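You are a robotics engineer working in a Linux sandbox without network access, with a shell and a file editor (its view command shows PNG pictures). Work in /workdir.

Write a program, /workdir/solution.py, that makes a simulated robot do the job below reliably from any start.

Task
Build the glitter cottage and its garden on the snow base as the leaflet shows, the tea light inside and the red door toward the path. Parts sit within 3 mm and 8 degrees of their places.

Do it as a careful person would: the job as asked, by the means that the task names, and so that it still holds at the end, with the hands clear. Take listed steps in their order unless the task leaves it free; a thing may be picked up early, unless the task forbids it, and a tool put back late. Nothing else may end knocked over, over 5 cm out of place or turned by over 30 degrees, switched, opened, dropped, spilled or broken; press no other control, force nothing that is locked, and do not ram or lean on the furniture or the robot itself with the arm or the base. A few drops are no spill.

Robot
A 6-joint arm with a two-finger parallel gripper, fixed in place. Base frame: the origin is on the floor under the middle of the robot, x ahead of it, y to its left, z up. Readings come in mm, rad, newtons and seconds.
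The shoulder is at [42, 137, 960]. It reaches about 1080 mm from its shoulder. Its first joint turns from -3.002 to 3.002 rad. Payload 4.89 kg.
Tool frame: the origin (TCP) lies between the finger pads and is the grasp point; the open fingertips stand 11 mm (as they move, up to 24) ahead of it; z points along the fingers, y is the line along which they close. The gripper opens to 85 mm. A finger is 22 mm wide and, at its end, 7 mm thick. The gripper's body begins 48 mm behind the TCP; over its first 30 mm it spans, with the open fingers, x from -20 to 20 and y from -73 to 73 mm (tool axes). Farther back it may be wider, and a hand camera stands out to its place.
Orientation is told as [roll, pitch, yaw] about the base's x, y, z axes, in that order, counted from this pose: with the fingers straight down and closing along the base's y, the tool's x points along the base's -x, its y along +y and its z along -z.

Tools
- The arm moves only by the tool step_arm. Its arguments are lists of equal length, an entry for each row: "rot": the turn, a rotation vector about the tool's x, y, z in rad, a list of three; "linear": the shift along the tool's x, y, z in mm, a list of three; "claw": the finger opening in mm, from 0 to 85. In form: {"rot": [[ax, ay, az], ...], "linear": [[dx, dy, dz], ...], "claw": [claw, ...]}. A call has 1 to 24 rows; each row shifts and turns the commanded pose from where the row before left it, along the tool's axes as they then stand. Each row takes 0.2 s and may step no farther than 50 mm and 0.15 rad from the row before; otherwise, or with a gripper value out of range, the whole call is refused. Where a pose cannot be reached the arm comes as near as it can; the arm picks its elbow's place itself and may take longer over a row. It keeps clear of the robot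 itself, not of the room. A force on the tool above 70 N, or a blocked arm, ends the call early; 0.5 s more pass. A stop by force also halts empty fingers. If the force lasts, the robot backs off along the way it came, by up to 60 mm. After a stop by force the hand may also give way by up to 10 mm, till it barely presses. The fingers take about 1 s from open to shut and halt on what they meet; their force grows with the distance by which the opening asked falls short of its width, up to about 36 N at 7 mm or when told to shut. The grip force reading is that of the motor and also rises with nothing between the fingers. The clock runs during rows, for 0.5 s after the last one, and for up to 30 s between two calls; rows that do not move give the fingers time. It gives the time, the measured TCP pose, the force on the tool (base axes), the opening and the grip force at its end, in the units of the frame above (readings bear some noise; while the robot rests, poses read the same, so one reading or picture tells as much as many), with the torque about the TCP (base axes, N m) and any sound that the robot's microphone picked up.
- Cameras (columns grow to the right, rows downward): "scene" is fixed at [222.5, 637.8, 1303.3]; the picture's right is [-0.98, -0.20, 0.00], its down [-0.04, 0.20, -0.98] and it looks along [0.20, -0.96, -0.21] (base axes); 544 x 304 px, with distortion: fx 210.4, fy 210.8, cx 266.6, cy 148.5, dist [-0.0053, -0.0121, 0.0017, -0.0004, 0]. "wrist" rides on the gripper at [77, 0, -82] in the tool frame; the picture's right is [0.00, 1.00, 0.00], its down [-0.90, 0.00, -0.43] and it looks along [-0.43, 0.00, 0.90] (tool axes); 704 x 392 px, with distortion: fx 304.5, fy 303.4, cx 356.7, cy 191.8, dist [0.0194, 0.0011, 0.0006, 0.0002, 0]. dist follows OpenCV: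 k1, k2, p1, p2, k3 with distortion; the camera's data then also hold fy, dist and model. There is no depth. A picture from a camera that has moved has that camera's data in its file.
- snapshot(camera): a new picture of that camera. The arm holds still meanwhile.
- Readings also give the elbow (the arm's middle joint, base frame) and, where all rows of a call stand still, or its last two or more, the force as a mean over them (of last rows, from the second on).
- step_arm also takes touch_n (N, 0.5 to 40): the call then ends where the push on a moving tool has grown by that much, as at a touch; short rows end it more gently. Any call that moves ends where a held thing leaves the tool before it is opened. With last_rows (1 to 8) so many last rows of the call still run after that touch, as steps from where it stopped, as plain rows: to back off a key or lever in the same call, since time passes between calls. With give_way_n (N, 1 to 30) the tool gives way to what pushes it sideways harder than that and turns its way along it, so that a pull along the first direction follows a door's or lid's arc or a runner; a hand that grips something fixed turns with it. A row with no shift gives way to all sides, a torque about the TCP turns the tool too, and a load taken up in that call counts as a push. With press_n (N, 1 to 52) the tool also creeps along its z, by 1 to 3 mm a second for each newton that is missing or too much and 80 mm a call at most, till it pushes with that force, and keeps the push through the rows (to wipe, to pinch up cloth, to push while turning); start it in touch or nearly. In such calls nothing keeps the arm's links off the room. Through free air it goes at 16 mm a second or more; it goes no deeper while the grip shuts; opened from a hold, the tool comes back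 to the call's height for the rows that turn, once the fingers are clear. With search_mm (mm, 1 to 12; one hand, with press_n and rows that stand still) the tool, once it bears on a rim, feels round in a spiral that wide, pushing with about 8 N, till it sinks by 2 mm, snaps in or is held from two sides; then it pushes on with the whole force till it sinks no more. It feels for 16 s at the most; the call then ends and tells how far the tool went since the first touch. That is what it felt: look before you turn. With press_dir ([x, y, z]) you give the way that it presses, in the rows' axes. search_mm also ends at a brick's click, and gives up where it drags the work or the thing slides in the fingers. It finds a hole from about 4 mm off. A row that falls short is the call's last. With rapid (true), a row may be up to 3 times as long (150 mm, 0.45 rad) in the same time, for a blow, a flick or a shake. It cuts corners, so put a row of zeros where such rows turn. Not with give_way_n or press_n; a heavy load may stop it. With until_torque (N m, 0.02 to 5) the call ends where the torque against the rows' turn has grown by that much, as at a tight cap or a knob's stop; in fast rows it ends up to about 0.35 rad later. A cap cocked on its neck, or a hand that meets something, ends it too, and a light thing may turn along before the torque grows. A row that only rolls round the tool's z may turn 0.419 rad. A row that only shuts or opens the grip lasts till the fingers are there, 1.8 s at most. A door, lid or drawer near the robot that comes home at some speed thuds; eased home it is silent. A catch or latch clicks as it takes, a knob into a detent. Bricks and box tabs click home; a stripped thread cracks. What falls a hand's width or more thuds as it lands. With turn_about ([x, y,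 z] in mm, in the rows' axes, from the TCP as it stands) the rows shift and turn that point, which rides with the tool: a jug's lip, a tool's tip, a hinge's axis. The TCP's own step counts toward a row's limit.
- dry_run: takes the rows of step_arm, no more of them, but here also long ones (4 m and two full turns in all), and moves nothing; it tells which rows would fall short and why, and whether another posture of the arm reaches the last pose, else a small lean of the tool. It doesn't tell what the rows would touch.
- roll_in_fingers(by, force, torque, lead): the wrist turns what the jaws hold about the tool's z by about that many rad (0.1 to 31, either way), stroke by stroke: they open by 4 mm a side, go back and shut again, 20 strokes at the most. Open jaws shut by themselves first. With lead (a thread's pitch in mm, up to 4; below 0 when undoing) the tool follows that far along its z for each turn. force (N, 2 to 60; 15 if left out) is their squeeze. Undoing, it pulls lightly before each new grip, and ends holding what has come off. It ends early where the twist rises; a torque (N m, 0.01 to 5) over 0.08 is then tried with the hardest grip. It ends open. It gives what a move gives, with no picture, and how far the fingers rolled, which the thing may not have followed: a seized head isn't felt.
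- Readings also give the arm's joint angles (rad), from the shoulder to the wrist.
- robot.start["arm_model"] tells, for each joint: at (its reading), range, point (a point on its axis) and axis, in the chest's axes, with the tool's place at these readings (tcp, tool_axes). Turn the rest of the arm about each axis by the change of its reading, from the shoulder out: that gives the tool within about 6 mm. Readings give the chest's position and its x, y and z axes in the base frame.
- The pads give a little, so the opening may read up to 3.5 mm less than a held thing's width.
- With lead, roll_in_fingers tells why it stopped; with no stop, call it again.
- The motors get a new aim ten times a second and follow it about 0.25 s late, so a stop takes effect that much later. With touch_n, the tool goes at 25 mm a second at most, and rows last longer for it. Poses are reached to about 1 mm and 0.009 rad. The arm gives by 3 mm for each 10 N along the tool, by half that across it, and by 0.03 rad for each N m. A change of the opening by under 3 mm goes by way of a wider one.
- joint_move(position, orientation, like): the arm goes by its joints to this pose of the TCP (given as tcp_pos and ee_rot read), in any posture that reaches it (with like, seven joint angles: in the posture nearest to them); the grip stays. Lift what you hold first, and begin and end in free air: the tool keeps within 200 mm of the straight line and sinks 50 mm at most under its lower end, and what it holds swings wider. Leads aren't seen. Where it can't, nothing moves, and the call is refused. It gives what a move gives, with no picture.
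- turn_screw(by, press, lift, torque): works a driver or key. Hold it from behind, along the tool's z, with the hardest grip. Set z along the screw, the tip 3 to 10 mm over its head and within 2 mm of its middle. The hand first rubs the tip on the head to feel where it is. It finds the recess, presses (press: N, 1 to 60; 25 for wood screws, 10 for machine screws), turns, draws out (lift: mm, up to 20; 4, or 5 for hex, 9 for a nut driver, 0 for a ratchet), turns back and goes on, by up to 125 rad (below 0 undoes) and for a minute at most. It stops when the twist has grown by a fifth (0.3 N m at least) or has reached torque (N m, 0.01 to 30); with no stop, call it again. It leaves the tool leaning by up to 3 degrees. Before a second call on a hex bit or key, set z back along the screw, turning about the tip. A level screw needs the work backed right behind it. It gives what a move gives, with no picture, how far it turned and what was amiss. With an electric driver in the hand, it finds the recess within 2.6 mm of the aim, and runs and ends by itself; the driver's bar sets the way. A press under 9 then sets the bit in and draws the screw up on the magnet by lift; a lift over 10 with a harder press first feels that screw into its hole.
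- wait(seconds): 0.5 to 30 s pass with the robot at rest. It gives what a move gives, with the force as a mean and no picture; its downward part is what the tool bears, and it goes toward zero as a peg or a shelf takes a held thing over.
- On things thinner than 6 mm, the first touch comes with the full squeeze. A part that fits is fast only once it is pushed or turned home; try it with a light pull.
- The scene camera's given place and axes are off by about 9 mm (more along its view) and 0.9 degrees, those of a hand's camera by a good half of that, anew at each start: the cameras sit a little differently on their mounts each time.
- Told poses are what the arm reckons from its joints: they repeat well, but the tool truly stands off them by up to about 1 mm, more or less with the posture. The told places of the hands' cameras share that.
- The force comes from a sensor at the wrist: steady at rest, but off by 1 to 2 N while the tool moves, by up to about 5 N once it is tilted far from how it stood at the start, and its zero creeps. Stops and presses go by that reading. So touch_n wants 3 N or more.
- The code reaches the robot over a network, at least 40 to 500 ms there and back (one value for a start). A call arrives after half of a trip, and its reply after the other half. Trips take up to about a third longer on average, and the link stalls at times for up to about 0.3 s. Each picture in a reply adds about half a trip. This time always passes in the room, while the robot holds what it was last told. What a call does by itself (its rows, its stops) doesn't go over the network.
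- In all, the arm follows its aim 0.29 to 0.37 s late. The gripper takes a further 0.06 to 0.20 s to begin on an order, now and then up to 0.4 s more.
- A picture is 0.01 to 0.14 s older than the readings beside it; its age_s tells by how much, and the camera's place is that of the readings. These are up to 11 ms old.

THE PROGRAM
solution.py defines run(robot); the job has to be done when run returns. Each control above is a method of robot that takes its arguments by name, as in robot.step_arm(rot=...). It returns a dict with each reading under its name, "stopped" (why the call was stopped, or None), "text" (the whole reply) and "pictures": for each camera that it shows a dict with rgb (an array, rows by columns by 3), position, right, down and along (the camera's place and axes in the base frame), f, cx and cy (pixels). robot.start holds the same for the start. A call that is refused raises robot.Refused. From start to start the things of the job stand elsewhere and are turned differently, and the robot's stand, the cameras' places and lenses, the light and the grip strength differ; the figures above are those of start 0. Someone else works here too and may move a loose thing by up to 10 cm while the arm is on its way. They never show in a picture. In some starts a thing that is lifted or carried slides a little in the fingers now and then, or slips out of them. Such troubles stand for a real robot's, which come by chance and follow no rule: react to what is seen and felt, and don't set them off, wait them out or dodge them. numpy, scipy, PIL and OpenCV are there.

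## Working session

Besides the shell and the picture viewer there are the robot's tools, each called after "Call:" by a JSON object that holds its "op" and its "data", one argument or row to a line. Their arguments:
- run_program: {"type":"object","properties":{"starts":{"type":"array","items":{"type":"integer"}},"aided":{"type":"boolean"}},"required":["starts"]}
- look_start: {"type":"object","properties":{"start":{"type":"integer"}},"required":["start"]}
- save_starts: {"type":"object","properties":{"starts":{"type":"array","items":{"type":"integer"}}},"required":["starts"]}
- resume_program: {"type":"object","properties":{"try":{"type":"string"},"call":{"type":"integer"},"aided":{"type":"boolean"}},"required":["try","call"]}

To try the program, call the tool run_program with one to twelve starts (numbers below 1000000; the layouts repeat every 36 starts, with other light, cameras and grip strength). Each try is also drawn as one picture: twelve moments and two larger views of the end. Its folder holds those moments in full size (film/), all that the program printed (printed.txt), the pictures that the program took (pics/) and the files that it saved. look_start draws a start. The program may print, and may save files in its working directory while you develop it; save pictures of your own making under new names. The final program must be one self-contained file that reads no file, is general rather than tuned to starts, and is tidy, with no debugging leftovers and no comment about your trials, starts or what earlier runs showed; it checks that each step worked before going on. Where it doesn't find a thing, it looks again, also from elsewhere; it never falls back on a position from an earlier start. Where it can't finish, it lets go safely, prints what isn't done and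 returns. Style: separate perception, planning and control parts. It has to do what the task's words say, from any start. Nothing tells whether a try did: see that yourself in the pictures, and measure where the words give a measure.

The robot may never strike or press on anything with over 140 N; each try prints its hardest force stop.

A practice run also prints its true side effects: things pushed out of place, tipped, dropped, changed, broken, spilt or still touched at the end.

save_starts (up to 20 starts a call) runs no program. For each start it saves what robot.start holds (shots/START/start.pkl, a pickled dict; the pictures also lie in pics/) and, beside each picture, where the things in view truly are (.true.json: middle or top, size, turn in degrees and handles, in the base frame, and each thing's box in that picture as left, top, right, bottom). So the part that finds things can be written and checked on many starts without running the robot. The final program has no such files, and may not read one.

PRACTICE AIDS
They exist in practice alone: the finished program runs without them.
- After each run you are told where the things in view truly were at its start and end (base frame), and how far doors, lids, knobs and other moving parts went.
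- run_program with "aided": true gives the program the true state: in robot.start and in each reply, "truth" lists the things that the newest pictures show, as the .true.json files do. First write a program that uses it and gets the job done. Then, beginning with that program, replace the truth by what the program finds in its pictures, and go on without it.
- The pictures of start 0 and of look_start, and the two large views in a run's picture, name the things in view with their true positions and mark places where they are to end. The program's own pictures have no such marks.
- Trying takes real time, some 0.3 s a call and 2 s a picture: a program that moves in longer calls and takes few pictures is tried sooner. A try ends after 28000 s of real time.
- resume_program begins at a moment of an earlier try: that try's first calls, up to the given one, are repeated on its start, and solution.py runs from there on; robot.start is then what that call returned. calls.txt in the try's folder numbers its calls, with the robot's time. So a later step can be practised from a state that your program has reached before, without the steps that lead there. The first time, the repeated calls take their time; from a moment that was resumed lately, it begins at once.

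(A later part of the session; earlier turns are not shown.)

Call:
{"op": "run_program", "data": {
  "starts": [6,8,16,24,12,35,3,0],
  "aided": true
}}

```text
start 6: the program ran to its end; ended at 1730 s after 695 calls; force stops 0; side effects: none; picture: runs/019_start6/film.png
truly, at the start (base frame, mm): snow base middle [962.0, 77.0, 757.0], turned -89.0 degrees; door gable middle [968.0, 295.0, 805.0], turned -81.0 degrees; window gable middle [1016.0, 303.0, 805.0], turned -81.0 degrees; side wall middle [885.0, 281.0, 784.0], turned -81.0 degrees; picket fence middle [797.0, 266.0, 773.0], turned -81.0 degrees; side wall middle [928.0, 288.0, 784.0], turned -81.0 degrees; picket fence middle [841.0, 274.0, 773.0], turned -81.0 degrees; snowy roof middle [932.0, -124.0, 785.0], turned 55.0 degrees; battery tea light middle [801.0, -83.0, 767.0], turned 49.0 degrees; green brush tree middle [831.0, -14.0, 783.0], turned 36.0 degrees; green brush tree middle [834.0, -247.0, 783.0], turned 165.0 degrees; cream brush tree middle [910.0, -267.0, 783.0], turned 7.0 degrees; toy snowman middle [806.0, 116.0, 777.0], turned -36.0 degrees; toy lantern post middle [830.0, -201.0, 782.0], turned -115.0 degrees
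truly, at the end (base frame, mm): snow base middle [908.0, 68.0, 757.0], turned -102.0 degrees; door gable middle [903.0, 70.0, 809.0], turned -102.0 degrees; window gable middle [963.0, 58.0, 809.0], turned -102.0 degrees; side wall middle [941.0, 96.0, 793.0], turned 169.0 degrees; picket fence middle [797.0, 267.0, 773.0], turned -81.0 degrees; side wall middle [927.0, 28.0, 802.0], turned 169.0 degrees; picket fence middle [841.0, 275.0, 773.0], turned -81.0 degrees; snowy roof middle [953.0, 168.0, 781.0], turned -101.0 degrees; battery tea light middle [935.0, 62.0, 774.0], turned 37.0 degrees; green brush tree middle [794.0, 355.0, 783.0], turned -53.0 degrees; green brush tree middle [834.0, -247.0, 783.0], turned 165.0 degrees; cream brush tree middle [910.0, -267.0, 783.0], turned 7.0 degrees; toy snowman middle [806.0, 116.0, 777.0], turned -36.0 degrees; toy lantern post middle [830.0, -201.0, 782.0], turned -115.0 degrees; cottage leaflet middle [1159.0, 90.0, 883.0], turned -90.0 degrees
SKIP tea light the base, the rack or the leaflet is not in sight
        ^^^^^^^^^^^^^^^^^^^^^^^^^^^^^^^^^^^^^^^^^^^^
KeyboardInterrupt: too many troubles

cpu 204

start 8: the program ran to its end; ended at 1916 s after 1015 calls; force stops 0; side effects: none; picture: runs/019_start8/film.png
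truly, at the start (base frame, mm): snow base middle [892.0, 62.0, 757.0], turned -172.0 degrees; door gable middle [962.0, 285.0, 805.0], turned -98.0 degrees; window gable middle [1009.0, 278.0, 805.0], turned -98.0 degrees; side wall middle [878.0, 297.0, 784.0], turned -98.0 degrees; picket fence middle [790.0, 309.0, 773.0], turned -98.0 degrees; side wall middle [921.0, 290.0, 784.0], turned -98.0 degrees; picket fence middle [833.0, 303.0, 773.0], turned -98.0 degrees; snowy roof middle [1014.0, -272.0, 785.0], turned -13.0 degrees; battery tea light middle [883.0, -269.0, 767.0], turned 141.0 degrees; green brush tree middle [840.0, -141.0, 783.0], turned -22.0 degrees; green brush tree middle [870.0, -88.0, 783.0], turned 106.0 degrees; cream brush tree middle [810.0, -206.0, 783.0], turned -40.0 degrees; toy snowman middle [893.0, -150.0, 777.0], turned 124.0 degrees; toy lantern post middle [945.0, -173.0, 782.0], turned -95.0 degrees
truly, at the end (base frame, mm): snow base middle [876.0, 70.0, 757.0], turned -173.0 degrees; door gable middle [875.0, 73.0, 804.0], turned -173.0 degrees; window gable middle [883.0, 12.0, 804.0], turned -173.0 degrees; side wall middle [914.0, 46.0, 793.0], turned -83.0 degrees; picket fence middle [792.0, 311.0, 773.0], turned -99.0 degrees; side wall middle [845.0, 37.0, 793.0], turned -82.0 degrees; picket fence middle [835.0, 304.0, 773.0], turned -99.0 degrees; snowy roof middle [879.0, 42.0, 847.0], turned 7.0 degrees; green brush tree middle [798.0, 9.0, 790.0], turned -35.0 degrees; green brush tree middle [967.0, 31.0, 790.0], turned 32.0 degrees; cream brush tree middle [819.0, -82.0, 763.0], turned -1.0 degrees; toy snowman middle [893.0, -150.0, 777.0], turned 124.0 degrees; toy lantern post middle [1050.0, 119.0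, 757.0], turned -13.0 degrees; cottage leaflet middle [1159.0, 40.0, 883.0], turned -90.0 degrees
SKIP cream tree the lantern is in the way of the snow base
SKIP lantern the arm finds no way to bring the lantern to its place
SKIP snowman the lantern is in the way of the snow base
        ^^^^^^^^^^^^^^^^^^^^^^^^^^^^^^^^^^^^^^^^^^^^
KeyboardInterrupt: too many troubles

cpu 292

start 16: the program ran to its end; ended at 1334 s after 564 calls; force stops 0; side effects: none; picture: runs/019_start16/film.png
truly, at the start (base frame, mm): snow base middle [950.0, 26.0, 757.0], turned -82.0 degrees; door gable middle [982.0, 238.0, 805.0], turned -88.0 degrees; window gable middle [1029.0, 240.0, 805.0], turned -88.0 degrees; side wall middle [897.0, 234.0, 784.0], turned -88.0 degrees; picket fence middle [808.0, 231.0, 773.0], turned -88.0 degrees; side wall middle [941.0, 236.0, 784.0], turned -88.0 degrees; picket fence middle [852.0, 232.0, 773.0], turned -88.0 degrees; snowy roof middle [1036.0, -307.0, 785.0], turned 155.0 degrees; battery tea light middle [864.0, -282.0, 767.0], turned -89.0 degrees; green brush tree middle [800.0, -321.0, 783.0], turned -22.0 degrees; green brush tree middle [790.0, -29.0, 783.0], turned 34.0 degrees; cream brush tree middle [835.0, -128.0, 783.0], turned -34.0 degrees; toy snowman middle [930.0, -156.0, 777.0], turned 122.0 degrees; toy lantern post middle [869.0, -183.0, 782.0], turned -113.0 degrees
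truly, at the end (base frame, mm): snow base middle [938.0, 39.0, 757.0], turned -82.0 degrees; door gable middle [982.0, 238.0, 805.0], turned -88.0 degrees; window gable middle [1029.0, 240.0, 805.0], turned -88.0 degrees; side wall middle [897.0, 234.0, 784.0], turned -88.0 degrees; picket fence middle [808.0, 231.0, 773.0], turned -88.0 degrees; side wall middle [941.0, 236.0, 784.0], turned -88.0 degrees; picket fence middle [852.0, 232.0, 773.0], turned -88.0 degrees; snowy roof middle [1036.0, -307.0, 785.0], turned 155.0 degrees; battery tea light middle [864.0, -282.0, 767.0], turned -89.0 degrees; green brush tree middle [800.0, -321.0, 783.0], turned -22.0 degrees; green brush tree middle [790.0, -29.0, 783.0], turned 34.0 degrees; cream brush tree middle [835.0, -128.0, 783.0], turned -34.0 degrees; toy snowman middle [930.0, -156.0, 777.0], turned 122.0 degrees; toy lantern post middle [869.0, -183.0, 782.0], turned -113.0 degrees; cottage leaflet middle [1159.0, -10.0, 883.0], turned -90.0 degrees; slotted drying rack middle [918.0, 235.0, 758.0], turned -88.0 degrees
SKIP tea light the snow base is not where it was
        ^^^^^^^^^^^^^^^^^^^^^^^^^^^^^^^^^^^^^^^^^^^^
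KeyboardInterrupt: too many troubles

cpu 362

start 24: the program ran to its end; ended at 4462 s after 1559 calls; force stops 0; side effects: cottage snowman on the floor; picture: runs/019_start24/film.png
truly, at the start (base frame, mm): snow base middle [892.0, 112.0, 757.0], turned 115.0 degrees; door gable middle [981.0, 329.0, 805.0], turned -91.0 degrees; side wall middle [897.0, 330.0, 784.0], turned -91.0 degrees; picket fence middle [808.0, 331.0, 773.0], turned -91.0 degrees; side wall middle [941.0, 330.0, 784.0], turned -91.0 degrees; picket fence middle [852.0, 331.0, 773.0], turned -91.0 degrees; snowy roof middle [1011.0, -213.0, 785.0], turned 33.0 degrees; battery tea light middle [931.0, -87.0, 767.0], turned -130.0 degrees; green brush tree middle [833.0, -204.0, 783.0], turned 86.0 degrees; green brush tree middle [799.0, -265.0, 783.0], turned -149.0 degrees; cream brush tree middle [881.0, -220.0, 783.0], turned -56.0 degrees; toy snowman middle [794.0, -66.0, 777.0], turned -57.0 degrees; toy lantern post middle [813.0, -139.0, 782.0], turned -78.0 degrees
truly, at the end (base frame, mm): snow base middle [875.0, 115.0, 757.0], turned 114.0 degrees; door gable middle [879.0, 116.0, 804.0], turned 114.0 degrees; window gable middle [822.0, 91.0, 804.0], turned 114.0 degrees; side wall middle [864.0, 72.0, 793.0], turned -156.0 degrees; picket fence middle [808.0, 331.0, 773.0], turned -91.0 degrees; side wall middle [836.0, 135.0, 793.0], turned 24.0 degrees; picket fence middle [852.0, 331.0, 773.0], turned -91.0 degrees; snowy roof middle [849.0, 103.0, 847.0], turned 114.0 degrees; green brush tree middle [864.0, 16.0, 790.0], turned 66.0 degrees; green brush tree middle [794.0, 172.0, 790.0], turned -105.0 degrees; cream brush tree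 middle [926.0, 55.0, 790.0], turned 139.0 degrees; toy snowman middle [598.0, -63.0, 13.0], turned -36.0 degrees; toy lantern post middle [923.0, 103.0, 789.0], turned -163.0 degrees; slotted drying rack middle [918.0, 329.0, 758.0], turned -91.0 degrees; cottage leaflet middle [1159.0, 90.0, 883.0], turned -90.0 degrees
SKIP snowman the snowman is not in sight
SKIP lantern the arm finds no way to bring the lantern to its place
SKIP fence the lantern is in the way of the snow base
        ^^^^^^^^^^^^^^^^^^^^^^^^^^^^^^^^^^^^^^^^^^^^
KeyboardInterrupt: too many troubles

cpu 446

start 12: the program ran to its end; ended at 2390 s after 971 calls; force stops 0; side effects: none; picture: runs/019_start12/film.png
truly, at the start (base frame, mm): snow base middle [862.0, 112.0, 757.0], turned -6.0 degrees; door gable middle [938.0, 301.0, 805.0], turned -91.0 degrees; window gable middle [986.0, 301.0, 805.0], turned -91.0 degrees; side wall middle [853.0, 303.0, 784.0], turned -91.0 degrees; picket fence middle [764.0, 304.0, 773.0], turned -91.0 degrees; side wall middle [897.0, 302.0, 784.0], turned -91.0 degrees; picket fence middle [808.0, 303.0, 773.0], turned -91.0 degrees; snowy roof middle [1012.0, -189.0, 785.0], turned -157.0 degrees; battery tea light middle [838.0, -90.0, 767.0], turned 147.0 degrees; green brush tree middle [941.0, -62.0, 783.0], turned -17.0 degrees; green brush tree middle [801.0, -200.0, 783.0], turned -154.0 degrees; cream brush tree middle [868.0, -30.0, 783.0], turned -60.0 degrees; toy snowman middle [854.0, -186.0, 777.0], turned 165.0 degrees; toy lantern post middle [761.0, -154.0, 782.0], turned -106.0 degrees
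truly, at the end (base frame, mm): snow base middle [862.0, 112.0, 757.0], turned -6.0 degrees; door gable middle [876.0, 308.0, 799.0], turned -90.0 degrees; window gable middle [867.0, 171.0, 804.0], turned 174.0 degrees; side wall middle [826.0, 315.0, 784.0], turned -90.0 degrees; picket fence middle [798.0, 50.0, 772.0], turned -6.0 degrees; side wall middle [868.0, 315.0, 784.0], turned -90.0 degrees; picket fence middle [913.0, 39.0, 772.0], turned -6.0 degrees; snowy roof middle [1012.0, -189.0, 785.0], turned -157.0 degrees; battery tea light middle [864.0, 140.0, 774.0], turned -149.0 degrees; green brush tree middle [783.0, 171.0, 790.0], turned -13.0 degrees; green brush tree middle [951.0, 153.0, 790.0], turned -10.0 degrees; cream brush tree middle [785.0, 97.0, 790.0], turned -45.0 degrees; toy snowman middle [940.0, 85.0, 784.0], turned 2.0 degrees; toy lantern post middle [828.0, 75.0, 789.0], turned -85.0 degrees; slotted drying rack middle [848.0, 315.0, 758.0], turned -90.0 degrees; cottage leaflet middle [1110.0, 106.0, 883.0], turned -90.0 degrees
SKIP door gable the arm finds no way to bring the door gable to its place
SKIP snowman the snowman is not in sight
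SKIP fence the fence does not go into its place
cpu 257

start 35: the program ran to its end; ended at 2575 s after 1030 calls; force stops 0; side effects: cottage roof on the floor; picture: runs/019_start35/film.png
truly, at the start (base frame, mm): snow base middle [900.0, -10.0, 757.0], turned -90.0 degrees; door gable middle [937.0, 262.0, 805.0], turned -92.0 degrees; window gable middle [984.0, 260.0, 805.0], turned -92.0 degrees; side wall middle [852.0, 264.0, 784.0], turned -92.0 degrees; picket fence middle [763.0, 268.0, 773.0], turned -92.0 degrees; side wall middle [896.0, 263.0, 784.0], turned -92.0 degrees; picket fence middle [807.0, 266.0, 773.0], turned -92.0 degrees; snowy roof middle [873.0, -345.0, 785.0], turned 169.0 degrees; battery tea light middle [751.0, -307.0, 767.0], turned 65.0 degrees; green brush tree middle [906.0, -233.0, 783.0], turned -88.0 degrees; green brush tree middle [960.0, -183.0, 783.0], turned 168.0 degrees; cream brush tree middle [738.0, -12.0, 783.0], turned 113.0 degrees; toy snowman middle [819.0, -180.0, 777.0], turned -137.0 degrees; toy lantern post middle [745.0, -130.0, 782.0], turned -95.0 degrees
truly, at the end (base frame, mm): snow base middle [899.0, 4.0, 757.0], turned -92.0 degrees; door gable middle [898.0, 5.0, 804.0], turned -92.0 degrees; window gable middle [959.0, 2.0, 804.0], turned -92.0 degrees; side wall middle [929.0, 39.0, 793.0], turned -2.0 degrees; picket fence middle [833.0, 65.0, 772.0], turned -92.0 degrees; side wall middle [927.0, -31.0, 793.0], turned -2.0 degrees; picket fence middle [829.0, -51.0, 772.0], turned -92.0 degrees; snowy roof middle [610.0, -337.0, 27.0], turned 34.0 degrees; green brush tree middle [953.0, 87.0, 790.0], turned 170.0 degrees; green brush tree middle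 [946.0, -83.0, 790.0], turned -103.0 degrees; cream brush tree middle [881.0, 80.0, 790.0], turned 50.0 degrees; toy snowman middle [876.0, -75.0, 784.0], turned -94.0 degrees; toy lantern post middle [860.0, 36.0, 789.0], turned 119.0 degrees; cottage leaflet middle [1109.0, -10.0, 883.0], turned -90.0 degrees
SKIP roof the roof is not in sight
cpu 247

start 3: the program ran to its end; ended at 3740 s after 1253 calls; force stops 0; side effects: none; picture: runs/019_start3/film.png
truly, at the start (base frame, mm): snow base middle [714.0, -151.0, 757.0], turned -88.0 degrees; door gable middle [728.0, 80.0, 805.0], turned -96.0 degrees; window gable middle [776.0, 76.0, 805.0], turned -96.0 degrees; side wall middle [644.0, 89.0, 784.0], turned -96.0 degrees; picket fence middle [555.0, 98.0, 773.0], turned -96.0 degrees; side wall middle [687.0, 84.0, 784.0], turned -96.0 degrees; picket fence middle [599.0, 93.0, 773.0], turned -96.0 degrees; snowy roof middle [666.0, -350.0, 785.0], turned -76.0 degrees; battery tea light middle [565.0, -302.0, 767.0], turned -44.0 degrees; green brush tree middle [794.0, -449.0, 783.0], turned -148.0 degrees; green brush tree middle [763.0, -298.0, 783.0], turned -90.0 degrees; cream brush tree middle [714.0, -471.0, 783.0], turned -83.0 degrees; toy snowman middle [554.0, -106.0, 777.0], turned -173.0 degrees; toy lantern post middle [539.0, -420.0, 782.0], turned -93.0 degrees; slotted drying rack middle [665.0, 87.0, 758.0], turned -96.0 degrees; cottage leaflet middle [909.0, -160.0, 883.0], turned -90.0 degrees
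truly, at the end (base frame, mm): snow base middle [714.0, -151.0, 757.0], turned -88.0 degrees; door gable middle [728.0, 80.0, 805.0], turned -96.0 degrees; window gable middle [731.0, -89.0, 771.0], turned -112.0 degrees; side wall middle [643.0, 89.0, 784.0], turned -96.0 degrees; picket fence middle [555.0, 98.0, 773.0], turned -96.0 degrees; side wall middle [687.0, 84.0, 784.0], turned -96.0 degrees; picket fence middle [599.0, 93.0, 773.0], turned -96.0 degrees; snowy roof middle [666.0, -350.0, 785.0], turned -76.0 degrees; battery tea light middle [741.0, -149.0, 774.0], turned -129.0 degrees; green brush tree middle [794.0, -449.0, 783.0], turned -148.0 degrees; cream brush tree middle [714.0, -471.0, 783.0], turned -83.0 degrees; toy snowman middle [554.0, -106.0, 777.0], turned -173.0 degrees; cottage leaflet middle [909.0, -160.0, 883.0], turned -90.0 degrees; slotted drying rack middle [665.0, 87.0, 758.0], turned -96.0 degrees
SKIP tea light the fingers did not close on the window gable
        ^^^^^^^^^^^^^^^^^^^^^^^^^^^^^^^^^^^^^^^^^^^^
KeyboardInterrupt: too many troubles

cpu 479

start 0: the program ran to its end; ended at 1358 s after 629 calls; force stops 0; side effects: none; picture: runs/019_start0/film.png
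truly, at the start (base frame, mm): snow base middle [851.0, 66.0, 757.0], turned -89.0 degrees; door gable middle [863.0, 272.0, 805.0], turned -83.0 degrees; window gable middle [910.0, 278.0, 805.0], turned -83.0 degrees; side wall middle [778.0, 262.0, 784.0], turned -83.0 degrees; picket fence middle [690.0, 252.0, 773.0], turned -83.0 degrees; side wall middle [822.0, 267.0, 784.0], turned -83.0 degrees; picket fence middle [734.0, 257.0, 773.0], turned -83.0 degrees; snowy roof middle [933.0, -265.0, 785.0], turned 56.0 degrees; battery tea light middle [805.0, -287.0, 767.0], turned 24.0 degrees; green brush tree middle [711.0, 150.0, 783.0], turned 36.0 degrees; green brush tree middle [707.0, -159.0, 783.0], turned -12.0 degrees; cream brush tree middle [798.0, -232.0, 783.0], turned 101.0 degrees; toy snowman middle [802.0, -144.0, 777.0], turned -104.0 degrees; toy lantern post middle [715.0, -87.0, 782.0], turned -122.0 degrees
truly, at the end (base frame, mm): snow base middle [852.0, 66.0, 757.0], turned -89.0 degrees; door gable middle [849.0, 66.0, 804.0], turned -89.0 degrees; window gable middle [911.0, 68.0, 804.0], turned -89.0 degrees; side wall middle [879.0, 102.0, 793.0], turned 2.0 degrees; picket fence middle [785.0, 6.0, 772.0], turned 91.0 degrees; side wall middle [881.0, 32.0, 793.0], turned 1.0 degrees; picket fence middle [782.0, 123.0, 772.0], turned -89.0 degrees; snowy roof middle [879.0, 67.0, 847.0], turned 91.0 degrees; green brush tree middle [899.0, 153.0, 790.0], turned -178.0 degrees; green brush tree middle [904.0, -18.0, 790.0], turned 180.0 degrees; cream brush tree middle [827.0, 141.0, 790.0], turned 113.0 degrees; toy snowman middle [834.0, -14.0, 784.0], turned -89.0 degrees; toy lantern post middle [811.0, 95.0, 789.0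], turned -110.0 degrees; cottage leaflet middle [1059.0, 40.0, 883.0], turned -90.0 degrees; slotted drying rack middle [800.0, 265.0, 758.0], turned -83.0 degrees
SKIP fence the arm finds no way to bring the fence to its place
cpu 147
```

```bash
cd /workdir && cat dev/brief.py && for s in 6 16; do echo "=== $s"; grep -n "TROUBLE\|DROP\|SKIP\|==\|plan\|slid\|!!" runs/019_start$s/notes.txt | cut -c1-170 | head -50; done
```

```text
import sys,re,glob
for d in sorted(glob.glob('/workdir/runs/'+sys.argv[1]+'*'),key=lambda d:int(d.split('start')[-1])):
    print('#####',d.split('/')[-1]); line=''
    try: L=open(d+'/notes.txt').read().split('\n')
    except Exception as e: print(e); continue
    for l in L:
        m=re.match(r'\[(\d+)\]\s+(.*)',l)
        if not m: continue
        i,t=m.groups(); w=t.split()
        if w[0]=='==': line+=f' |{i} '+(''.join(x[0] for x in w[1:-1]).upper() if len(w)>3 else w[1][:2])+(' t'+w[-1] if w[1]=='end' else '')
        elif w[0]=='calibrated': line+=' cal '+w[1]
        elif w[0]=='plan' and w[1]=='slide': line+=' <slide '+' '.join(w[2:])+'>'
        elif w[0]=='plan':
            k=[j for j,x in enumerate(w) if re.match(r'[\d.]+$|inf',x)][0]
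            line+=('' if w[-1]=='seat' else f' <stage {w[k-1]}>')+(f' p{float(w[k+1]):.0f}' if float(w[k+1])>1 else '')
        elif w[0]=='floor' and abs(float(w[1])+float(w[2]))>1.5: line+=' fl'+w[1]+'/'+w[2]
        elif w[0]=='JAM': line+=f' JAM@{i}'
        elif w[0]=='SLID': line+=f' SLID@{i}'
        elif w[0]=='TROUBLE' and 'was dropped' not in t: line+=f' TROUBLE@{i}({" ".join(w[1:])[:60].replace("the ","")})'
        elif w[0]=='odd' and float(w[1])>40: line+=f' odd@{i}:{float(w[1]):.0f}'
        elif w[0]=='!!' and 'as much as' not in t: line+=f' !!@{i} '+t[3:60]+'..'+t[-25:]
        elif w[0]=='Traceback': line+=' TRACE@'+i
        elif w[0]=='DROP': line+=' DROP@'+i
        elif w[0]=='SKIP': line+=' SKIP@'+i
        elif w[0]=='fallen': line+=f' fallen@{i}(l{float(w[-2]):.0f} r{w[-1]})'
        elif w[0]=='refit' and float(w[-2])<0.5: line+=f' refit?@{i}:'+w[-2]
    print(line)
=== 6
1:[0] == tea light 0.00
17:[26]   plan green tree 2.53 0.00 25 [794.46 356.22 750.95]
24:[36]   kept 0.66 slid 0.58 3.91
26:[38]   kept 0.67 slid 0.74 1.16
29:[40]    !! stopped in row 21: the force on the tool changed by as much as was asked; the commanded pose now lies on the row's line, as far along as the tool got None
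32:[43]   plan slide snow base (-0.77 -43.99 0.15 | 0 -0 -122)
36:[49]   slide grip 19.60 0.30 [ 0.48 -0.7   0.71]
37:[50]   slid 19.60 0.10 [1.4 0.1 0.2]
39:[53] TROUBLE the snow base is not where it was 
55:[61]   plan tea light 0.93 0.00 36 seat
62:[71]   kept 0.96 slid 0.95 0.52
65:[73]   kept 0.94 slid 0.93 0.46
69:[75]   kept 0.90 slid 0.94 0.34
73:[79]   kept 0.90 slid 0.88 0.32
81:[90] == window gable 230.30
82:[90]   plan slide rack (-9.80 -59.19 0.45 | 0 -0 -140)
86:[96]    !! stopped in row 13: the force on the tool changed by as much as was asked; the commanded pose now lies on the row's line, as far along as the tool got None
88:[98]   slide grip 17.80 18.40 [ 0.35 -0.12  0.13]
89:[99]   slid 17.80 17.80 [ 3.2 -0.7  4. ]
91:[102]   plan window gable 2.19 40.00 3 seat
95:[105] TROUBLE something on the table has moved 
111:[114]   plan window gable 2.16 40.00 3 seat
168:[178] == door gable 419.70
169:[178]   plan door gable 1.10 0.00 3 seat
197:[201] == side wall 466.10
198:[201]   plan slide rack (0.79 60.80 -1.20 | 6 -5 142)
202:[207]    !! stopped in row 14: the force on the tool changed by as much as was asked; the commanded pose now lies on the row's line, as far along as the tool got None
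204:[209]   slide grip 17.80 20.60 [ 0.18 -0.35  0.16]
205:[210]   slid 17.80 21.40 [-2.3  0.3  5.1]
207:[213]   plan side wall 1.98 10.00 3 seat
218:[225] DROP side wall [922.05 200.12 868.32]
219:[226] TROUBLE the side wall was dropped 
241:[243]   plan side wall 7.84 90.00 80.00 [815.11 -73.03 752.5 ]
248:[252]   kept 0.84 slid 0.86 0.05
250:[254]   kept 0.81 slid 0.82 0.15
253:[256]    !! stopped in row 20: the force on the tool changed by as much as was asked; the commanded pose now lies on the row's line, as far along as the tool got None
256:[259]   plan side wall 6.08 45.00 80.00 [885.39 284.29 756.95]
260:[266]    !! stopped in row 15: the force on the tool changed by as much as was asked; the commanded pose now lies on the row's line, as far along as the tool got None
265:[272]   kept 0.82 slid 0.83 0.04
268:[275]   kept 0.83 slid 0.83 0.21
271:[278]    !! stopped in row 4: the force on the tool changed by as much as was asked; the commanded pose now lies on the row's line, as far along as the tool got None
274:[281]   kept 0.85 slid 0.84 0.64
278:[284]    !! stopped in row 11: the force on the tool changed by as much as was asked; the commanded pose now lies on the row's line, as far along as the tool got None
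283:[287]   plan side wall 2.04 10.00 3 seat
307:[314]    !! stopped in row 11: the force on the tool changed by as much as was asked; the commanded pose now lies on the row's line, as far along as the tool got None
312:[317] == side wall 736.00
313:[317]   plan side wall 2.32 10.00 3 seat
337:[339] == roof 786.70
338:[339]   plan roof 1.17 10.00 18 seat
345:[348]   kept 0.94 slid 0.95 0.04
=== 16
1:[0] == tea light 0.00
20:[28]   plan slide snow base (-12.60 -21.59 0.05 | -0 -0 122)
24:[35]   slide grip 20.30 0.00 [ 0.33 -0.99  0.76]
25:[36]   slid 20.90 1.40 [ 0.9 -1.   0.5]
27:[39] TROUBLE the snow base is not where it was 
46:[47]   plan slide snow base (1.65 -14.27 -0.32 | -0 1 166)
50:[52]   slide grip 20.30 0.50 [ 0.38 -0.85  0.92]
51:[53]   slid 20.90 1.60 [0.9 1.1 0.6]
53:[56] TROUBLE the snow base is not where it was 
69:[64]   plan slide snow base (1.86 -13.84 -0.53 | 1 -2 165)
73:[69]   slide grip 20.00 0.40 [ 0.22 -1.4   0.89]
74:[70]   slid 20.30 2.20 [0.2 1.3 0.4]
76:[73] TROUBLE the snow base is not where it was 
92:[81]   plan slide snow base (1.59 -14.76 0.13 | -0 0 160)
96:[87]   slide grip 20.00 0.10 [ 0.28 -0.52  1.13]
97:[88]   slid 20.30 2.20 [0.4 0.4 0.9]
99:[91] TROUBLE the snow base is not where it was 
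115:[99]   plan slide snow base (1.02 -13.47 -0.54 | -1 -1 152)
119:[106]   slide grip 20.30 0.60 [ 0.14 -1.3   0.88]
120:[107]   slid 20.30 0.40 [0.3 0.1 0.9]
122:[110] TROUBLE the snow base is not where it was 
141:[118]   plan slide snow base (1.59 -13.62 -0.91 | 1 -1 150)
145:[124]   slide grip 20.30 0.60 [ 0.19 -1.21  0.9 ]
146:[125]   slid 20.30 1.00 [0.6 1.2 0.7]
148:[128] TROUBLE the snow base is not where it was 
164:[136]   plan slide snow base (1.84 -13.15 -0.19 | 3 -0 153)
168:[141]   slide grip 20.00 0.20 [ 0.24 -1.08  0.36]
169:[142]   slid 20.30 1.80 [-0.1  0.1  0. ]
171:[145] TROUBLE the snow base is not where it was 
187:[153]   plan slide snow base (1.62 -13.58 -0.56 | 0 1 147)
191:[158]   slide grip 20.30 0.40 [ 0.88 -1.08  0.09]
192:[159]   slid 20.30 0.30 [0.6 0.8 0.1]
194:[162] TROUBLE the snow base is not where it was 
210:[170]   plan slide snow base (1.54 -13.50 -0.05 | -0 -0 144)
214:[179]   slide grip 19.70 0.40 [ 0.46 -1.31  0.62]
215:[180]   slid 20.00 1.40 [0.7 0.9 0.1]
217:[183] TROUBLE the snow base is not where it was 
233:[191]   plan slide snow base (2.52 -12.54 -0.49 | 1 2 143)
237:[196]   slide grip 20.00 0.50 [ 0.88 -1.16 -0.07]
238:[197]   slid 20.00 0.80 [ 0.5 -0.3  0.1]
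240:[200] TROUBLE the snow base is not where it was 
259:[208]   plan slide snow base (1.06 -12.20 -0.42 | 1 1 140)
263:[216]   slide grip 19.70 0.90 [ 0.49 -1.23  1.01]
264:[217]   slid 20.00 1.90 [1.4 0.6 0.3]
266:[220] TROUBLE the snow base is not where it was 
285:[228]   plan slide snow base (1.93 -11.69 -0.01 | 2 -4 139)
289:[235]   slide grip 20.00 0.30 [ 0.78 -0.88  0.85]
290:[236]   slid 20.30 1.20 [0.4 0.8 0.3]
292:[239] TROUBLE the snow base is not where it was 
308:[247]   plan slide snow base (2.07 -12.22 -0.23 | 3 -3 138)
```

```bash
cd /workdir && timeout 60 python dev/brief.py 019 | awk '/start16/{getline; next} {print}' | cut -c1-3200
```

```text
##### 019_start0
 |0 TL cal 0.98 <stage light> p20 refit?@31:0.01 TROUBLE@31(tea light is not where it was) fallen@49(l0 r1.54) p15 |76 WG SLID@90 TROUBLE@92(window gable does not go into its place) <stage gable> SLID@95 SLID@100 SLID@125 |146 DG |176 SW |218 SW !!@228 stopped in row 11: the held thing left the tool; the comm..now the measured one None TROUBLE@228(side wall slipped out of fingers) |260 ro p40 SLID@271 |280 GT p10 DROP@290 fallen@308(l90 r1.24) <stage tree> p60 p10 |371 GT p10 |406 CT p10 |437 la p10 |460 sn |485 fe |520 fe DROP@531 fallen@549(l90 r0.20) fallen@555(l172 r0.05) fallen@564(l91 r0.43) TROUBLE@564(fence is not in sight) fallen@580(l91 r0.43) fallen@588(l1 r-0.44) fallen@596(l146 r0.98) TROUBLE@596(arm finds no way to bring fence to its place) TROUBLE@604(arm finds no way to bring fence to its place) TROUBLE@612(arm finds no way to bring fence to its place) TROUBLE@620(arm finds no way to bring fence to its place) SKIP@620 |620 en t1321.80
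##### 019_start3
 |0 TL cal 0.99 |58 WG DROP@69 fallen@86(l92 r-0.71) fallen@97(l96 r-1.23) fallen@106(l100 r-1.05) fallen@116(l90 r1.61) <stage gable> p99 TROUBLE@126(fingers did not close on window gable) <stage gable> p98 TROUBLE@142(fingers did not close on window gable) fallen@159(l5 r-0.78) fallen@168(l99 r-0.94) fallen@178(l120 r-0.43) <stage gable> p99 TROUBLE@186(fingers did not close on window gable) fallen@204(l85 r-2.60) fallen@212(l2 r-0.72) fallen@220(l111 r-1.70) <stage gable> p98 TROUBLE@230(fingers did not close on window gable) fallen@249(l103 r-1.26) fallen@258(l2 r-0.47) fallen@267(l89 r-2.54) <stage gable> p99 TROUBLE@277(fingers did not close on window gable) fallen@293(l94 r-1.77) fallen@303(l4 r0.09) fallen@313(l123 r0.47) <stage gable> p98 TROUBLE@322(fingers did not close on window gable) fallen@339(l2 r-0.63) fallen@349(l88 r-2.37) fallen@359(l8 r-0.34) <stage gable> p99 TROUBLE@368(fingers did not close on window gable) <stage gable> p98 TROUBLE@386(fingers did not close on window gable) fallen@406(l1 r-0.46) fallen@415(l5 r-0.72) fallen@423(l90 r-1.60) <stage gable> p99 TROUBLE@431(fingers did not close on window gable) fallen@448(l4 r-0.28) fallen@459(l84 r-1.26) fallen@467(l114 r-1.15) <stage gable> p98 TROUBLE@475(fingers did not close on window gable) fallen@495(l1 r-0.49) fallen@503(l87 r-2.42) fallen@511(l83 r-1.76) <stage gable> p99 TROUBLE@520(fingers did not close on window gable) fallen@540(l4 r-0.29) fallen@550(l4 r-0.56) fallen@559(l81 r-2.13) <stage gable> p98 TROUBLE@567(fingers did not close on window gable) fallen@587(l1 r-0.14) fallen@597(l5 r-0.39) fallen@606(l94 r-1.78) <stage gable> p99 TROUBLE@614(fingers did not close on window gable) <stage gable> p98 TROUBLE@630(fingers did not close on window gable) SKIP@630 |630 WG fallen@648(l1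 r-0.34) fallen@657(l102 r-1.39) fallen@667(l79 r-1.12) <stage gable> p99 TROUBLE@676(fingers did not close on window gable) fallen@694(l5 r0.27) fallen@704(l86 r-0.74) fallen@713(l139 r-0.83) <stage gable> p98 TROUBLE@722(fingers did not close on window gable) fallen@741(l1 r0.18) fallen@750(l1 r-0.16) fallen@760(l92 r-2.38) <stage gable> p99 TROUBLE@769(fingers did not close on window gable) fallen@789(l0 r0.16) fallen@799(l82 r-0.71) fallen@809(l1 r-0.12) <stage gable> p98 TROUBLE@817(fingers did not close on window gable) fallen@836(l2 r0.08) fallen@847(l96 r-1.37) fallen@857(l1 r0.09) <stage gable> p99 TROUBLE@867(fingers did not close on window gable) fallen@887(l2 r0.35) fallen@896(l98 r-2.50) fallen@906(l1 r-0.07) <stage gable> p98 TROUBLE@915(fingers did not close on window gable) fallen@934(l1 r0.29) fallen@941(l103 r-1.36) fallen@951(l84 r-0.22) <stage gable> p99 !!@961 stopped in row 4: the held thing left the tool; the comma..now the measured one None TROUBLE@961(window gable slipped out of fingers) fallen@981(l117 r-0.33) fallen@991(l110 r-0.95) fallen@1000(l88 r-1.77) fallen@1010(l90 r1.66) <stage gable> p99 TROUBLE@1020(fingers did not close on window gable) fallen@1041(l5 r0.43) fallen@1049(l100 r-1.73) fallen@1059(l2 r0.01) <stage gable> p98 TROUBLE@1067(fingers did not close on window gable) fallen@1087(l2 r0.59) fallen@1097(l2 r0.13) fallen@1107(l92 r-0.04) <sta
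##### 019_start6
 |0 TL cal 0.98 <stage tree> <slide snow base (-0.77 -43.99 0.15 | 0 -0 -122)> refit?@53:0.20 TROUBLE@53(snow base is not where it was) |90 WG <slide rack (-9.80 -59.19 0.45 | 0 -0 -140)> p40 odd@105:719 TROUBLE@105(something on table has moved) p40 JAM@150 JAM@156 JAM@163 |178 DG |201 SW <slide rack (0.79 60.80 -1.20 | 6 -5 142)> p10 DROP@225 fallen@243(l87 r1.60) <stage wall> p90 <stage wall> p45 p10 |317 SW p10 |339 ro p10 DROP@349 fallen@366(l146 r-0.75) fallen@375(l100 r-2.34) fallen@383(l132 r-0.63) fallen@391(l7 r-0.32) fallen@398(l114 r-0.56) fallen@405(l30 r-1.05) fallen@412(l143 r-0.27) fallen@419(l111 r-1.06) fallen@428(l141 r-1.82) fallen@435(l90 r-1.04) fallen@442(l90 r-1.28) fallen@449(l90 r-1.17) fallen@456(l90 r-1.27) fallen@463(l90 r-1.25) fallen@470(l90 r-0.61) fallen@479(l35 r0.19) fallen@487(l26 r0.18) fallen@495(l114 r-0.11) TROUBLE@495(tea light is not in sight) TROUBLE@503(base, rack or leaflet is not in sight) TROUBLE@511(base, rack or leaflet is not in sight) TROUBLE@519(base, rack or leaflet is not in sight) TROUBLE@527(base, rack or leaflet is not in sight) TROUBLE@535(base, rack or leaflet is not in sight) TROUBLE@543(base, rack or leaflet is not in sight) TROUBLE@551(base, rack or leaflet is not in sight) TROUBLE@559(base, rack or leaflet is not in sight) TROUBLE@567(base, rack or leaflet is not in sight) TROUBLE@575(base, rack or leaflet is not in sight) TROUBLE@583(base, rack or leaflet is not in sight) TROUBLE@591(base, rack or leaflet is not in sight) TROUBLE@599(base, rack or leaflet is not in sight) TROUBLE@607(base, rack or leaflet is not in sight) TROUBLE@615(base, rack or leaflet is not in sight) TROUBLE@623(base, rack or leaflet is not in sight) TROUBLE@631(base, rack or leaflet is not in sight) TROUBLE@639(base, rack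 or leaflet is not in sight) SKIP@639 |639 WG TROUBLE@647(base, rack or leaflet is not in sight) TROUBLE@655(base, rack or leaflet is not in sight) TROUBLE@663(base, rack or leaflet is not in sight) TROUBLE@671(base, rack or leaflet is not in sight) TROUBLE@679(base, rack or leaflet is not in sight) TROUBLE@687(base, rack or leaflet is not in sight) TROUBLE@695(base, rack or leaflet is not in sight) TRACE@695
##### 019_start8
 |0 TL cal 0.98 <slide snow base (21.43 -12.88 0.03 | 0 -0 -0)> <stage light> p20 DROP@46 |87 WG <slide rack (0.00 0.00 0.00 | 0 -0 -140)> p40 DROP@109 fallen@126(l43 r1.28) <stage gable> p30 odd@129:704 TROUBLE@129(something on table has moved) <stage gable> p30 p40 SLID@178 JAM@189 JAM@200 JAM@210 JAM@228 JAM@240 JAM@251 JAM@261 JAM@269 TROUBLE@271(window gable does not go into its place) <stage gable> p40 p40 SLID@296 JAM@305 JAM@314 JAM@320 JAM@330 JAM@339 JAM@350 JAM@359 JAM@370 TROUBLE@372(window gable does not go into its place) <stage gable> p40 SLID@374 p40 JAM@402 JAM@412 JAM@419 JAM@426 JAM@436 JAM@450 JAM@463 JAM@486 TROUBLE@488(window gable does not go into its place) <stage gable> p41 p40 JAM@527 |547 DG <slide rack (0.95 3.99 -1.67 | 9 -1 128)> p30 |591 SW |622 SW DROP@633 fallen@649(l0 r1.14) |649 ro p30 |668 GT !!@679 stopped in row 9: the held thing left the tool; the comma..now the measured one None TROUBLE@679(green tree slipped out of fingers) |715 GT p10 |746 CT <stage tree> p10 |784 la p10 DROP@795 fallen@812(l90 r1.24) fallen@821(l174 r0.00) fallen@828(l15 r0.62) <stage tree> p90 odd@832:358 TROUBLE@832(something on table has moved) <stage tree> p90 TROUBLE@862(lantern is in way of snow base) TROUBLE@871(lantern is in way of snow base) TROUBLE@879(lantern is in way of snow base) TROUBLE@887(lantern is in way of snow base) TROUBLE@895(lantern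 is in way of snow base) SKIP@895 |895 la TROUBLE@903(arm finds no way to bring lantern to its place) TROUBLE@911(arm finds no way to bring lantern to its place) TROUBLE@919(arm finds no way to bring lantern to its place) TROUBLE@927(arm finds no way to bring lantern to its place) TROUBLE@935(arm finds no way to bring lantern to its place) SKIP@935 |935 sn TROUBLE@943(lantern is in way of snow base) TROUBLE@951(lantern is in way of snow base) TROUBLE@959(lantern is in way of snow base) TROUBLE@967(lantern is in way of snow base) TROUBLE@975(lantern is in way of snow base) SKIP@975 |975 fe TROUBLE@983(lantern is in way of snow base) TROUBLE@991(lantern is in way of snow base) TROUBLE@999(lantern is in way of snow base) TROUBLE@1007(lantern is in way of snow base) TROUBLE@1015(lantern is in way of snow base) TRACE@1015
##### 019_start12
 |0 TL cal 0.98 |54 WG <slide rack (-10.91 -27.94 0.01 | -0 -0 -0)> p40 odd@71:143 odd@81:101 |109 DG p10 odd@112:53 DROP@120 fallen@137(l25 r1.22) TROUBLE@137(arm finds no way to bring door gable to its place) fallen@153(l25 r1.34) TROUBLE@153(arm finds no way to bring door gable to its place) TROUBLE@161(arm finds no way to bring door gable to its place) TROUBLE@169(arm finds no way to bring door gable to its place) fallen@185(l25 r1.30) TROUBLE@185(arm finds no way to bring door gable to its place) SKIP@185 |185 GT |223 GT p20 |247 CT |269 la p10 DROP@282 p10 |313 sn p20 DROP@327 fallen@344(l25 r1.29) fallen@354(l139 r-2.80) fallen@364(l136 r-2.37) fallen@373(l40 r0.41) TROUBLE@373(snowman is not in sight) fallen@389(l64 r0.18) fallen@399(l114 r-3.81) fallen@409(l139 r-2.16) TROUBLE@409(snowman is not in sight) fallen@426(l49 r0.20) fallen@436(l161 r-1.86) fallen@446(l160 r-1.97) TROUBLE@446(snowman is not in sight) fallen@464(l157 r-2.06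) fallen@473(l43 r0.38) fallen@483(l140 r-2.26) TROUBLE@483(snowman is not in sight) fallen@500(l60 r0.20) fallen@508(l136 r-4.43) fallen@517(l147 r-2.34) TROUBLE@517(snowman is not in sight) SKIP@517 |517 fe fallen@534(l32 r0.20) fallen@544(l100 r-3.74) fallen@554(l81 r-1.82) DROP@565 fallen@583(l159 r-2.31) fallen@592(l46 r0.42) fallen@602(l144 r-2.34) fallen@608(l79 r0.44) fallen@617(l152 r-0.47) fallen@625(l80 r-0.00) TROUBLE@643(fence does not go into its place) <stage fence> TROUBLE@679(fence does not go into its place) <stage fence> TROUBLE@709(fence does not go into its place) <stage fence> SLID@717 TROUBLE@738(fence does not go into its place) <stage fence> TROUBLE@770(fence does not go into its place) <stage fence> TROUBLE@803(fence does not go into its place) <stage fence> TROUBLE@837(fence does not go into its place) <stage fence> p1 SLID@845 TROUBLE@866(fence does not go into its place) <stage fence> SLID@873 TROUBLE@894(fence does not go into its place) <stage fence> p1 SLID@902 TROUBLE@927(fence does not go into its place) SKIP@927 <stage fence> p1 |947 fe |970 en t2385.30
##### 019_start24
 |0 TL cal 0.98 <slide snow base (18.46 16.85 -0.13 | -0 0 -0)> DROP@51 fallen@69(l0 r1.10) |69 WG <slide rack (0.00 0.00 0.00 | 0 0 -436)> p40 |113 DG p30 JAM@141 JAM@148 JAM@159 JAM@168 JAM@177 JAM@193 JAM@213 JAM@227 TROUBLE@229(door gable does not go into its place) <stage gable> p31 p30 JAM@271 JAM@279 |301 SW <slide rack (0.45 -2.10 -2.99 | -1 -4 409)> |346 SW <stage wall> p30 |410 ro p30 DROP@420 p30 odd@431:809 TROUBLE@431(something on table has moved) p30 TROUBLE@452(roof does not go into its place) <stage roof> p30 p30 TROUBLE@472(roof does not go into its place) <stage roof> p30 p30 |500 GT p20 DROP@512 p10 refit?@524:0.30 TROUBLE@524(green tree is not where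 it was) fallen@540(l1 r1.07) fallen@548(l89 r1.25) <stage tree> p60 odd@551:127 SLID@560 DROP@563 fallen@583(l89 r1.27) <stage tree> p60 p10 |625 GT p30 |651 CT p30 SLID@661 |678 la |709 sn DROP@722 fallen@740(l132 r-2.87) fallen@750(l88 r-2.87) fallen@759(l150 r-3.54) TROUBLE@759(snowman is not in sight) fallen@774(l91 r-1.77) fallen@783(l90 r-2.14) fallen@793(l0 r0.74) fallen@801(l87 r0.25) fallen@811(l80 r0.13) fallen@818(l130 r-2.40) TROUBLE@818(snowman is not in sight) fallen@837(l0 r0.68) fallen@844(l90 r0.37) fallen@853(l105 r0.41) fallen@861(l124 r-3.32) TROUBLE@861(snowman is not in sight) fallen@878(l108 r-0.69) fallen@887(l142 r-4.40) fallen@895(l109 r-0.27) TROUBLE@895(snowman is not in sight) fallen@913(l68 r0.56) fallen@922(l39 r-1.51) fallen@932(l84 r-2.55) fallen@942(l90 r0.34) fallen@951(l88 r0.36) fallen@960(l167 r-2.00) TROUBLE@960(lantern is not in sight) fallen@978(l0 r0.85) fallen@986(l39 r0.00) fallen@995(l91 r0.34) fallen@1004(l109 r0.33) TROUBLE@1004(snowman is not in sight) SKIP@1004 |1004 fe fallen@1022(l56 r-1.83) fallen@1032(l93 r-2.21) fallen@1042(l50 r-1.64) fallen@1050(l115 r0.39) fallen@1060(l134 r-2.90) fallen@1070(l89 r-2.73) |1070 la TROUBLE@1070(lantern is not in sight) fallen@1087(l92 r-2.71) fallen@1097(l26 r-1.38) fallen@1105(l88 r0.78) fallen@1113(l89 r0.33) fallen@1123(l96 r0.35) fallen@1131(l145 r-2.17) TROUBLE@1131(arm finds no way to bring lantern to its place) fallen@1149(l104 r0.43) fallen@1158(l53 r0.15) fallen@1166(l96 r0.30) TROUBLE@1166(arm finds no way to bring lantern to its place) fallen@1185(l89 r0.37) fallen@1194(l140 r-2.71) fallen@1204(l135 r-3.52) TROUBLE@1204(arm finds no way to bring lantern to its place) fallen@1221(l86 r0.29) fallen@1229(l74 r0.38) fallen@1238(l92 r0.14) TROUBLE@1238(arm finds no way to bring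 lantern to its place) SKIP@1238 |1238 fe fallen@1256(l107 r0.46) fallen@1264(l87 r0.43) fallen@1273(l148 r-3.68) TROUBLE@1273(lantern is in way of snow base) fallen@1291(l108 r0.40) fallen@1298(l54 r0.22) fallen@1308(l137 r-1.52) TROUBLE@1308(lantern is in way of snow base) fallen@1325(l88 r0.28) fallen@1335(l103 r0.35) fallen@1343(l131 r-1.81) TROUBLE@1343(lantern is in way of snow base) fallen@1361(l105 r0.45) fallen@1369(l120 r0.55) fallen@1378(l112 r0.32) TROUBLE@1378(lantern is in way of snow base) fallen@1397(l99 r0.37) fallen@1405(l120 r-1.78) fallen@1415(l131 r-2.56) TROUBLE@1415(lantern is in way of snow base) SKIP@1415 |1415 fe fallen@1432(l78 r0.28) fallen@1441(l98 r0.34) fallen@1449(l130 r-0.81) TRO
##### 019_start35
 |0 TL cal 0.98 <slide snow base (-13.85 -5.75 -0.04 | 0 -0 0)> p10 refit?@39:0.01 TROUBLE@39(tea light is not where it was) fallen@57(l0 r1.54) |86 WG <slide rack (1.06 -29.98 0.07 | -0 -0 0)> p20 |122 DG <slide rack (-1.01 30.91 -0.54 | 7 1 1)> p20 |167 SW |199 SW DROP@210 fallen@227(l90 r1.57) <stage wall> p55 |299 ro p30 TROUBLE@313(roof does not go into its place) <stage roof> p30 refit?@321:0.00 TROUBLE@321(roof is not where it was) fallen@338(l2 r-1.65) fallen@347(l79 r-2.50) fallen@356(l125 r-1.63) TROUBLE@356(roof is not in sight) fallen@373(l128 r-1.11) fallen@383(l127 r-1.57) fallen@392(l130 r-1.19) TROUBLE@392(roof is not in sight) fallen@408(l129 r-0.54) fallen@417(l111 r-1.80) fallen@427(l125 r-1.33) TROUBLE@427(roof is not in sight) fallen@444(l74 r-1.92) fallen@454(l1 r-0.79) fallen@464(l96 r-1.81) TROUBLE@464(roof is not in sight) fallen@481(l129 r-1.06) fallen@491(l2 r-1.81) fallen@500(l113 r-1.59) TROUBLE@500(roof is not in sight) SKIP@500 |500 GT fallen@517(l128 r-0.80) fallen@526(l121 r0.00) fallen@533(l134 r0.00) |565 GT p10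 DROP@576 fallen@592(l130 r-1.15) fallen@601(l89 r-1.81) fallen@611(l4 r-1.58) p10 |653 CT DROP@666 fallen@684(l128 r-0.88) fallen@693(l2 r-1.51) fallen@701(l135 r-0.92) refit?@704:0.33 TROUBLE@704(cream tree is not where it was) fallen@721(l3 r-1.78) fallen@730(l58 r-1.59) fallen@739(l128 r-1.09) fallen@749(l90 r1.31) <stage tree> p50 |799 la DROP@812 fallen@829(l16 r-1.74) fallen@838(l83 r-1.51) fallen@846(l124 r-1.05) |878 sn |915 fe DROP@926 fallen@944(l129 r-0.70) fallen@954(l128 r-1.03) fallen@963(l148 r0.12) |1006 fe |1029 en t2568.60
```

```bash
cd /workdir && cat dev/st.py | head -60; grep -l "left the tool" runs/*/notes.txt; grep -h "left the tool" runs/*/notes.txt | cut -c1-80
```

```text
"""rebuilds the scene, view and grasp at a logged picture"""
from common import *
from replay import Replay
load("0","1","2","3","4","5","6")
ECHO=False
def note(*a):
    if ECHO: print(*["%.2f"%x if isinstance(x,(float,np.floating)) else x for x in a])
def off(a,b):
    s=as_six(inverse(a)@b); return "(%.2f %.2f %.2f | %.0f %.0f %.0f)"%(*s[:3],*(1000*s[3:]))
class Log:
    def __init__(s,run): s.R=Replay(run); s.S=pickle.load(open(s.R.dir+'/states.pkl','rb')); s.run=run
    def truth(s,i):
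        T=s.R.log[i-1][2].get('truth') or []; return T['things'] if isinstance(T,dict) else T
    def view(s,i):
        d=s.S[i]; b=type('B',(),dict(grey=d['grey'],gain=d['gain'])); return View(s.R.picture(i-1),d['hand'],d['mount'],d['opening'],b)
    def scene(s,i):
        d=s.S[i]; sc=Scene(); sc.table=d['table'] and Table(*d['table']); big=[sc.base,sc.rack,sc.leaflet]
        for t,p in zip(big+sc.parts,d['poses']): t.pose=p
        for p,h,k in zip(sc.parts,d['holders'],d['seats']): p.holder=None if h is None else big[h]; p.seat=None if k is None else LEAFLET_ORDER[k]
        return sc
    def held(s,i,sc):
        d=s.S[i]['grasp']; return d and (sc.parts[d['part']],Grip(**d['grip']),d['pose'])
def bgr(v): return np.clip((v.light*v.gain*.17)**(1/2.2)*255,0,255).astype('u1')[:,:,::-1].copy()
def show(ims,n=2): cv2.imwrite('/workdir/view/a.png',sheet(ims,n))
runs/014_start1/notes.txt
runs/014_start8/notes.txt
runs/014_start9/notes.txt
runs/017_start16/notes.txt
runs/017_start3/notes.txt
runs/017_start8/notes.txt
runs/018_start16/notes.txt
runs/018_start24/notes.txt
runs/018_start6/notes.txt
runs/018_start8/notes.txt
runs/019_start0/notes.txt
runs/019_start3/notes.txt
runs/019_start8/notes.txt
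[39]    !! stopped in row 14: the held thing left the tool; the commanded pose i
<run_path>.Trouble: stopped in row 14: the held thing left the tool; the command
[87]    !! stopped in row 8: the held thing left the tool; the commanded pose is
<run_path>.Trouble: stopped in row 8: the held thing left the tool; the commande
[165]    !! stopped in row 22: the held thing left the tool; the commanded pose 
<run_path>.Trouble: stopped in row 22: the held thing left the tool; the command
[268]    !! stopped in row 16: the held thing left the tool; the commanded pose 
[286]    !! stopped in row 7: the held thing left the tool; the commanded pose i
[639]    !! stopped in row 10: the held thing left the tool; the commanded pose 
[811]    !! stopped in row 2: the held thing left the tool; the commanded pose i
[998]    !! stopped in row 4: the held thing left the tool; the commanded pose i
[1000] TROUBLE stopped in row 4: the held thing left the tool; the commanded pos
[405]    !! stopped in row 9: the held thing left the tool; the commanded pose i
[1027]    !! stopped in row 16: the held thing left the tool; the commanded pose
[37]    !! stopped in row 3: the held thing left the tool; the commanded pose is
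[95]    !! stopped in row 18: the held thing left the tool; the commanded pose i
[35]    !! stopped in row 4: the held thing left the tool; the commanded pose is
[54]    !! stopped in row 4: the held thing left the tool; the commanded pose is
[72]    !! stopped in row 4: the held thing left the tool; the commanded pose is
[90]    !! stopped in row 3: the held thing left the tool; the commanded pose is
[108]    !! stopped in row 4: the held thing left the tool; the commanded pose i
[61]    !! stopped in row 4: the held thing left the tool; the commanded pose is
[109]    !! stopped in row 3: the held thing left the tool; the commanded pose i
[36]    !! stopped in row 3: the held thing left the tool; the commanded pose is
[55]    !! stopped in row 3: the held thing left the tool; the commanded pose is
[72]    !! stopped in row 3: the held thing left the tool; the commanded pose is
[89]    !! stopped in row 3: the held thing left the tool; the commanded pose is
[106]    !! stopped in row 3: the held thing left the tool; the commanded pose i
[228]    !! stopped in row 11: the held thing left the tool; the commanded pose 
[961]    !! stopped in row 4: the held thing left the tool; the commanded pose i
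[679]    !! stopped in row 9: the held thing left the tool; the commanded pose i
```

```bash
cd /workdir && cat dev/calls.py dev/pics.py dev/t31.py; cat dev/events.py | head -40
```

```text
import sys,pickle,glob,numpy as np
np.set_printoptions(precision=1,suppress=True,linewidth=200)
d=sorted(glob.glob('/workdir/runs/'+sys.argv[1]+'*'),key=len)[0]; st,log=pickle.load(open(d+'/log.pkl','rb'))
for i in range(int(sys.argv[2])-1,min(len(log),int(sys.argv[3]))):
    n,k,r=log[i]
    if n=='snapshot': print(i+1,'pic'); continue
    print(i+1,len(k.get('claw',[])),'t',r['clock'],np.array(r['tcp_pos']),np.degrees(r['ee_rot']),'F',np.array(r.get('mean force',r['contact_force'])),'op',r['opening'],r['finger_force'],(r['stopped'] or '')[:50], [l for l in r['text'].split('\n') if 'sound' in l.lower() or 'heard' in l.lower()])
"""python pics.py RUN n n n ... -> view/a.png of these snapshots"""
import sys; from replay import *
from common import sheet
R=Replay(sys.argv[1]); ims=[]
for n in sys.argv[2:]:
    im=R.picture(int(n)-1)['rgb'][:,:,::-1].copy(); cv2.putText(im,n,(5,20),0,.7,(0,0,255),2); ims.append(im)
cv2.imwrite('/workdir/view/a.png',sheet(ims,2))
from st import *
L=Log(sys.argv[1]); ims=[]
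for i in map(int,sys.argv[2:]):
    v=L.view(i); sc=L.scene(i); h=L.held(i,sc)
    items=[(t,sc.things()) for t in sc.things() if isinstance(t,Part)]
    ims.append(overlay(globals(),v,items,k=1)); cv2.putText(ims[-1],str(i),(5,20),0,.7,(0,0,255),2)
    print(i,[(t['name'],t['centre'],t.get('tilt')) for t in L.truth(i) if 'gable' in t['name']])
show(ims)
import sys,pickle,glob,numpy as np
from scipy.spatial.transform import Rotation as Ro
np.set_printoptions(precision=1,suppress=True,linewidth=200)
for d in sorted(glob.glob('/workdir/runs/'+sys.argv[1]+'*'),key=lambda d:int(d.split('start')[-1])):
    st,log=pickle.load(open(d+'/log.pkl','rb')); last={}; inh=None; out=[]
    for i,(n,k,r) in enumerate(log):
        if 'tcp_pos' in r: p=np.array(r['tcp_pos']); R=Ro.from_euler('xyz',r['ee_rot']).as_matrix(); held=r['finger_force']>12 and r['opening']>1
        if not held: inh=None
        if n!='snapshot': continue
        T=r.get('truth') or []; T=T['things'] if isinstance(T,dict) else T
        near=min(T,key=lambda t:np.linalg.norm(t['centre']-p)) if T else None
        for t in T:
            c=np.array(t['centre']); seen=last.setdefault(t['name'],[])
            if held and t is near:
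                l=R.T@(c-p)
                if inh is not None and np.linalg.norm(l-inh)>1.7: out.append(f"slide@{i+1} {t['name']} {l-inh}")
                inh=l; seen.append(c)
            elif seen and min(np.linalg.norm(c-s) for s in seen)>16 and len(seen)>3: out.append(f"moved@{i+1} {t['name']} {min(np.linalg.norm(c-s) for s in seen):.0f}"); seen.append(c)
            else: seen.append(c)
    print(d.split('/')[-1],out)
```

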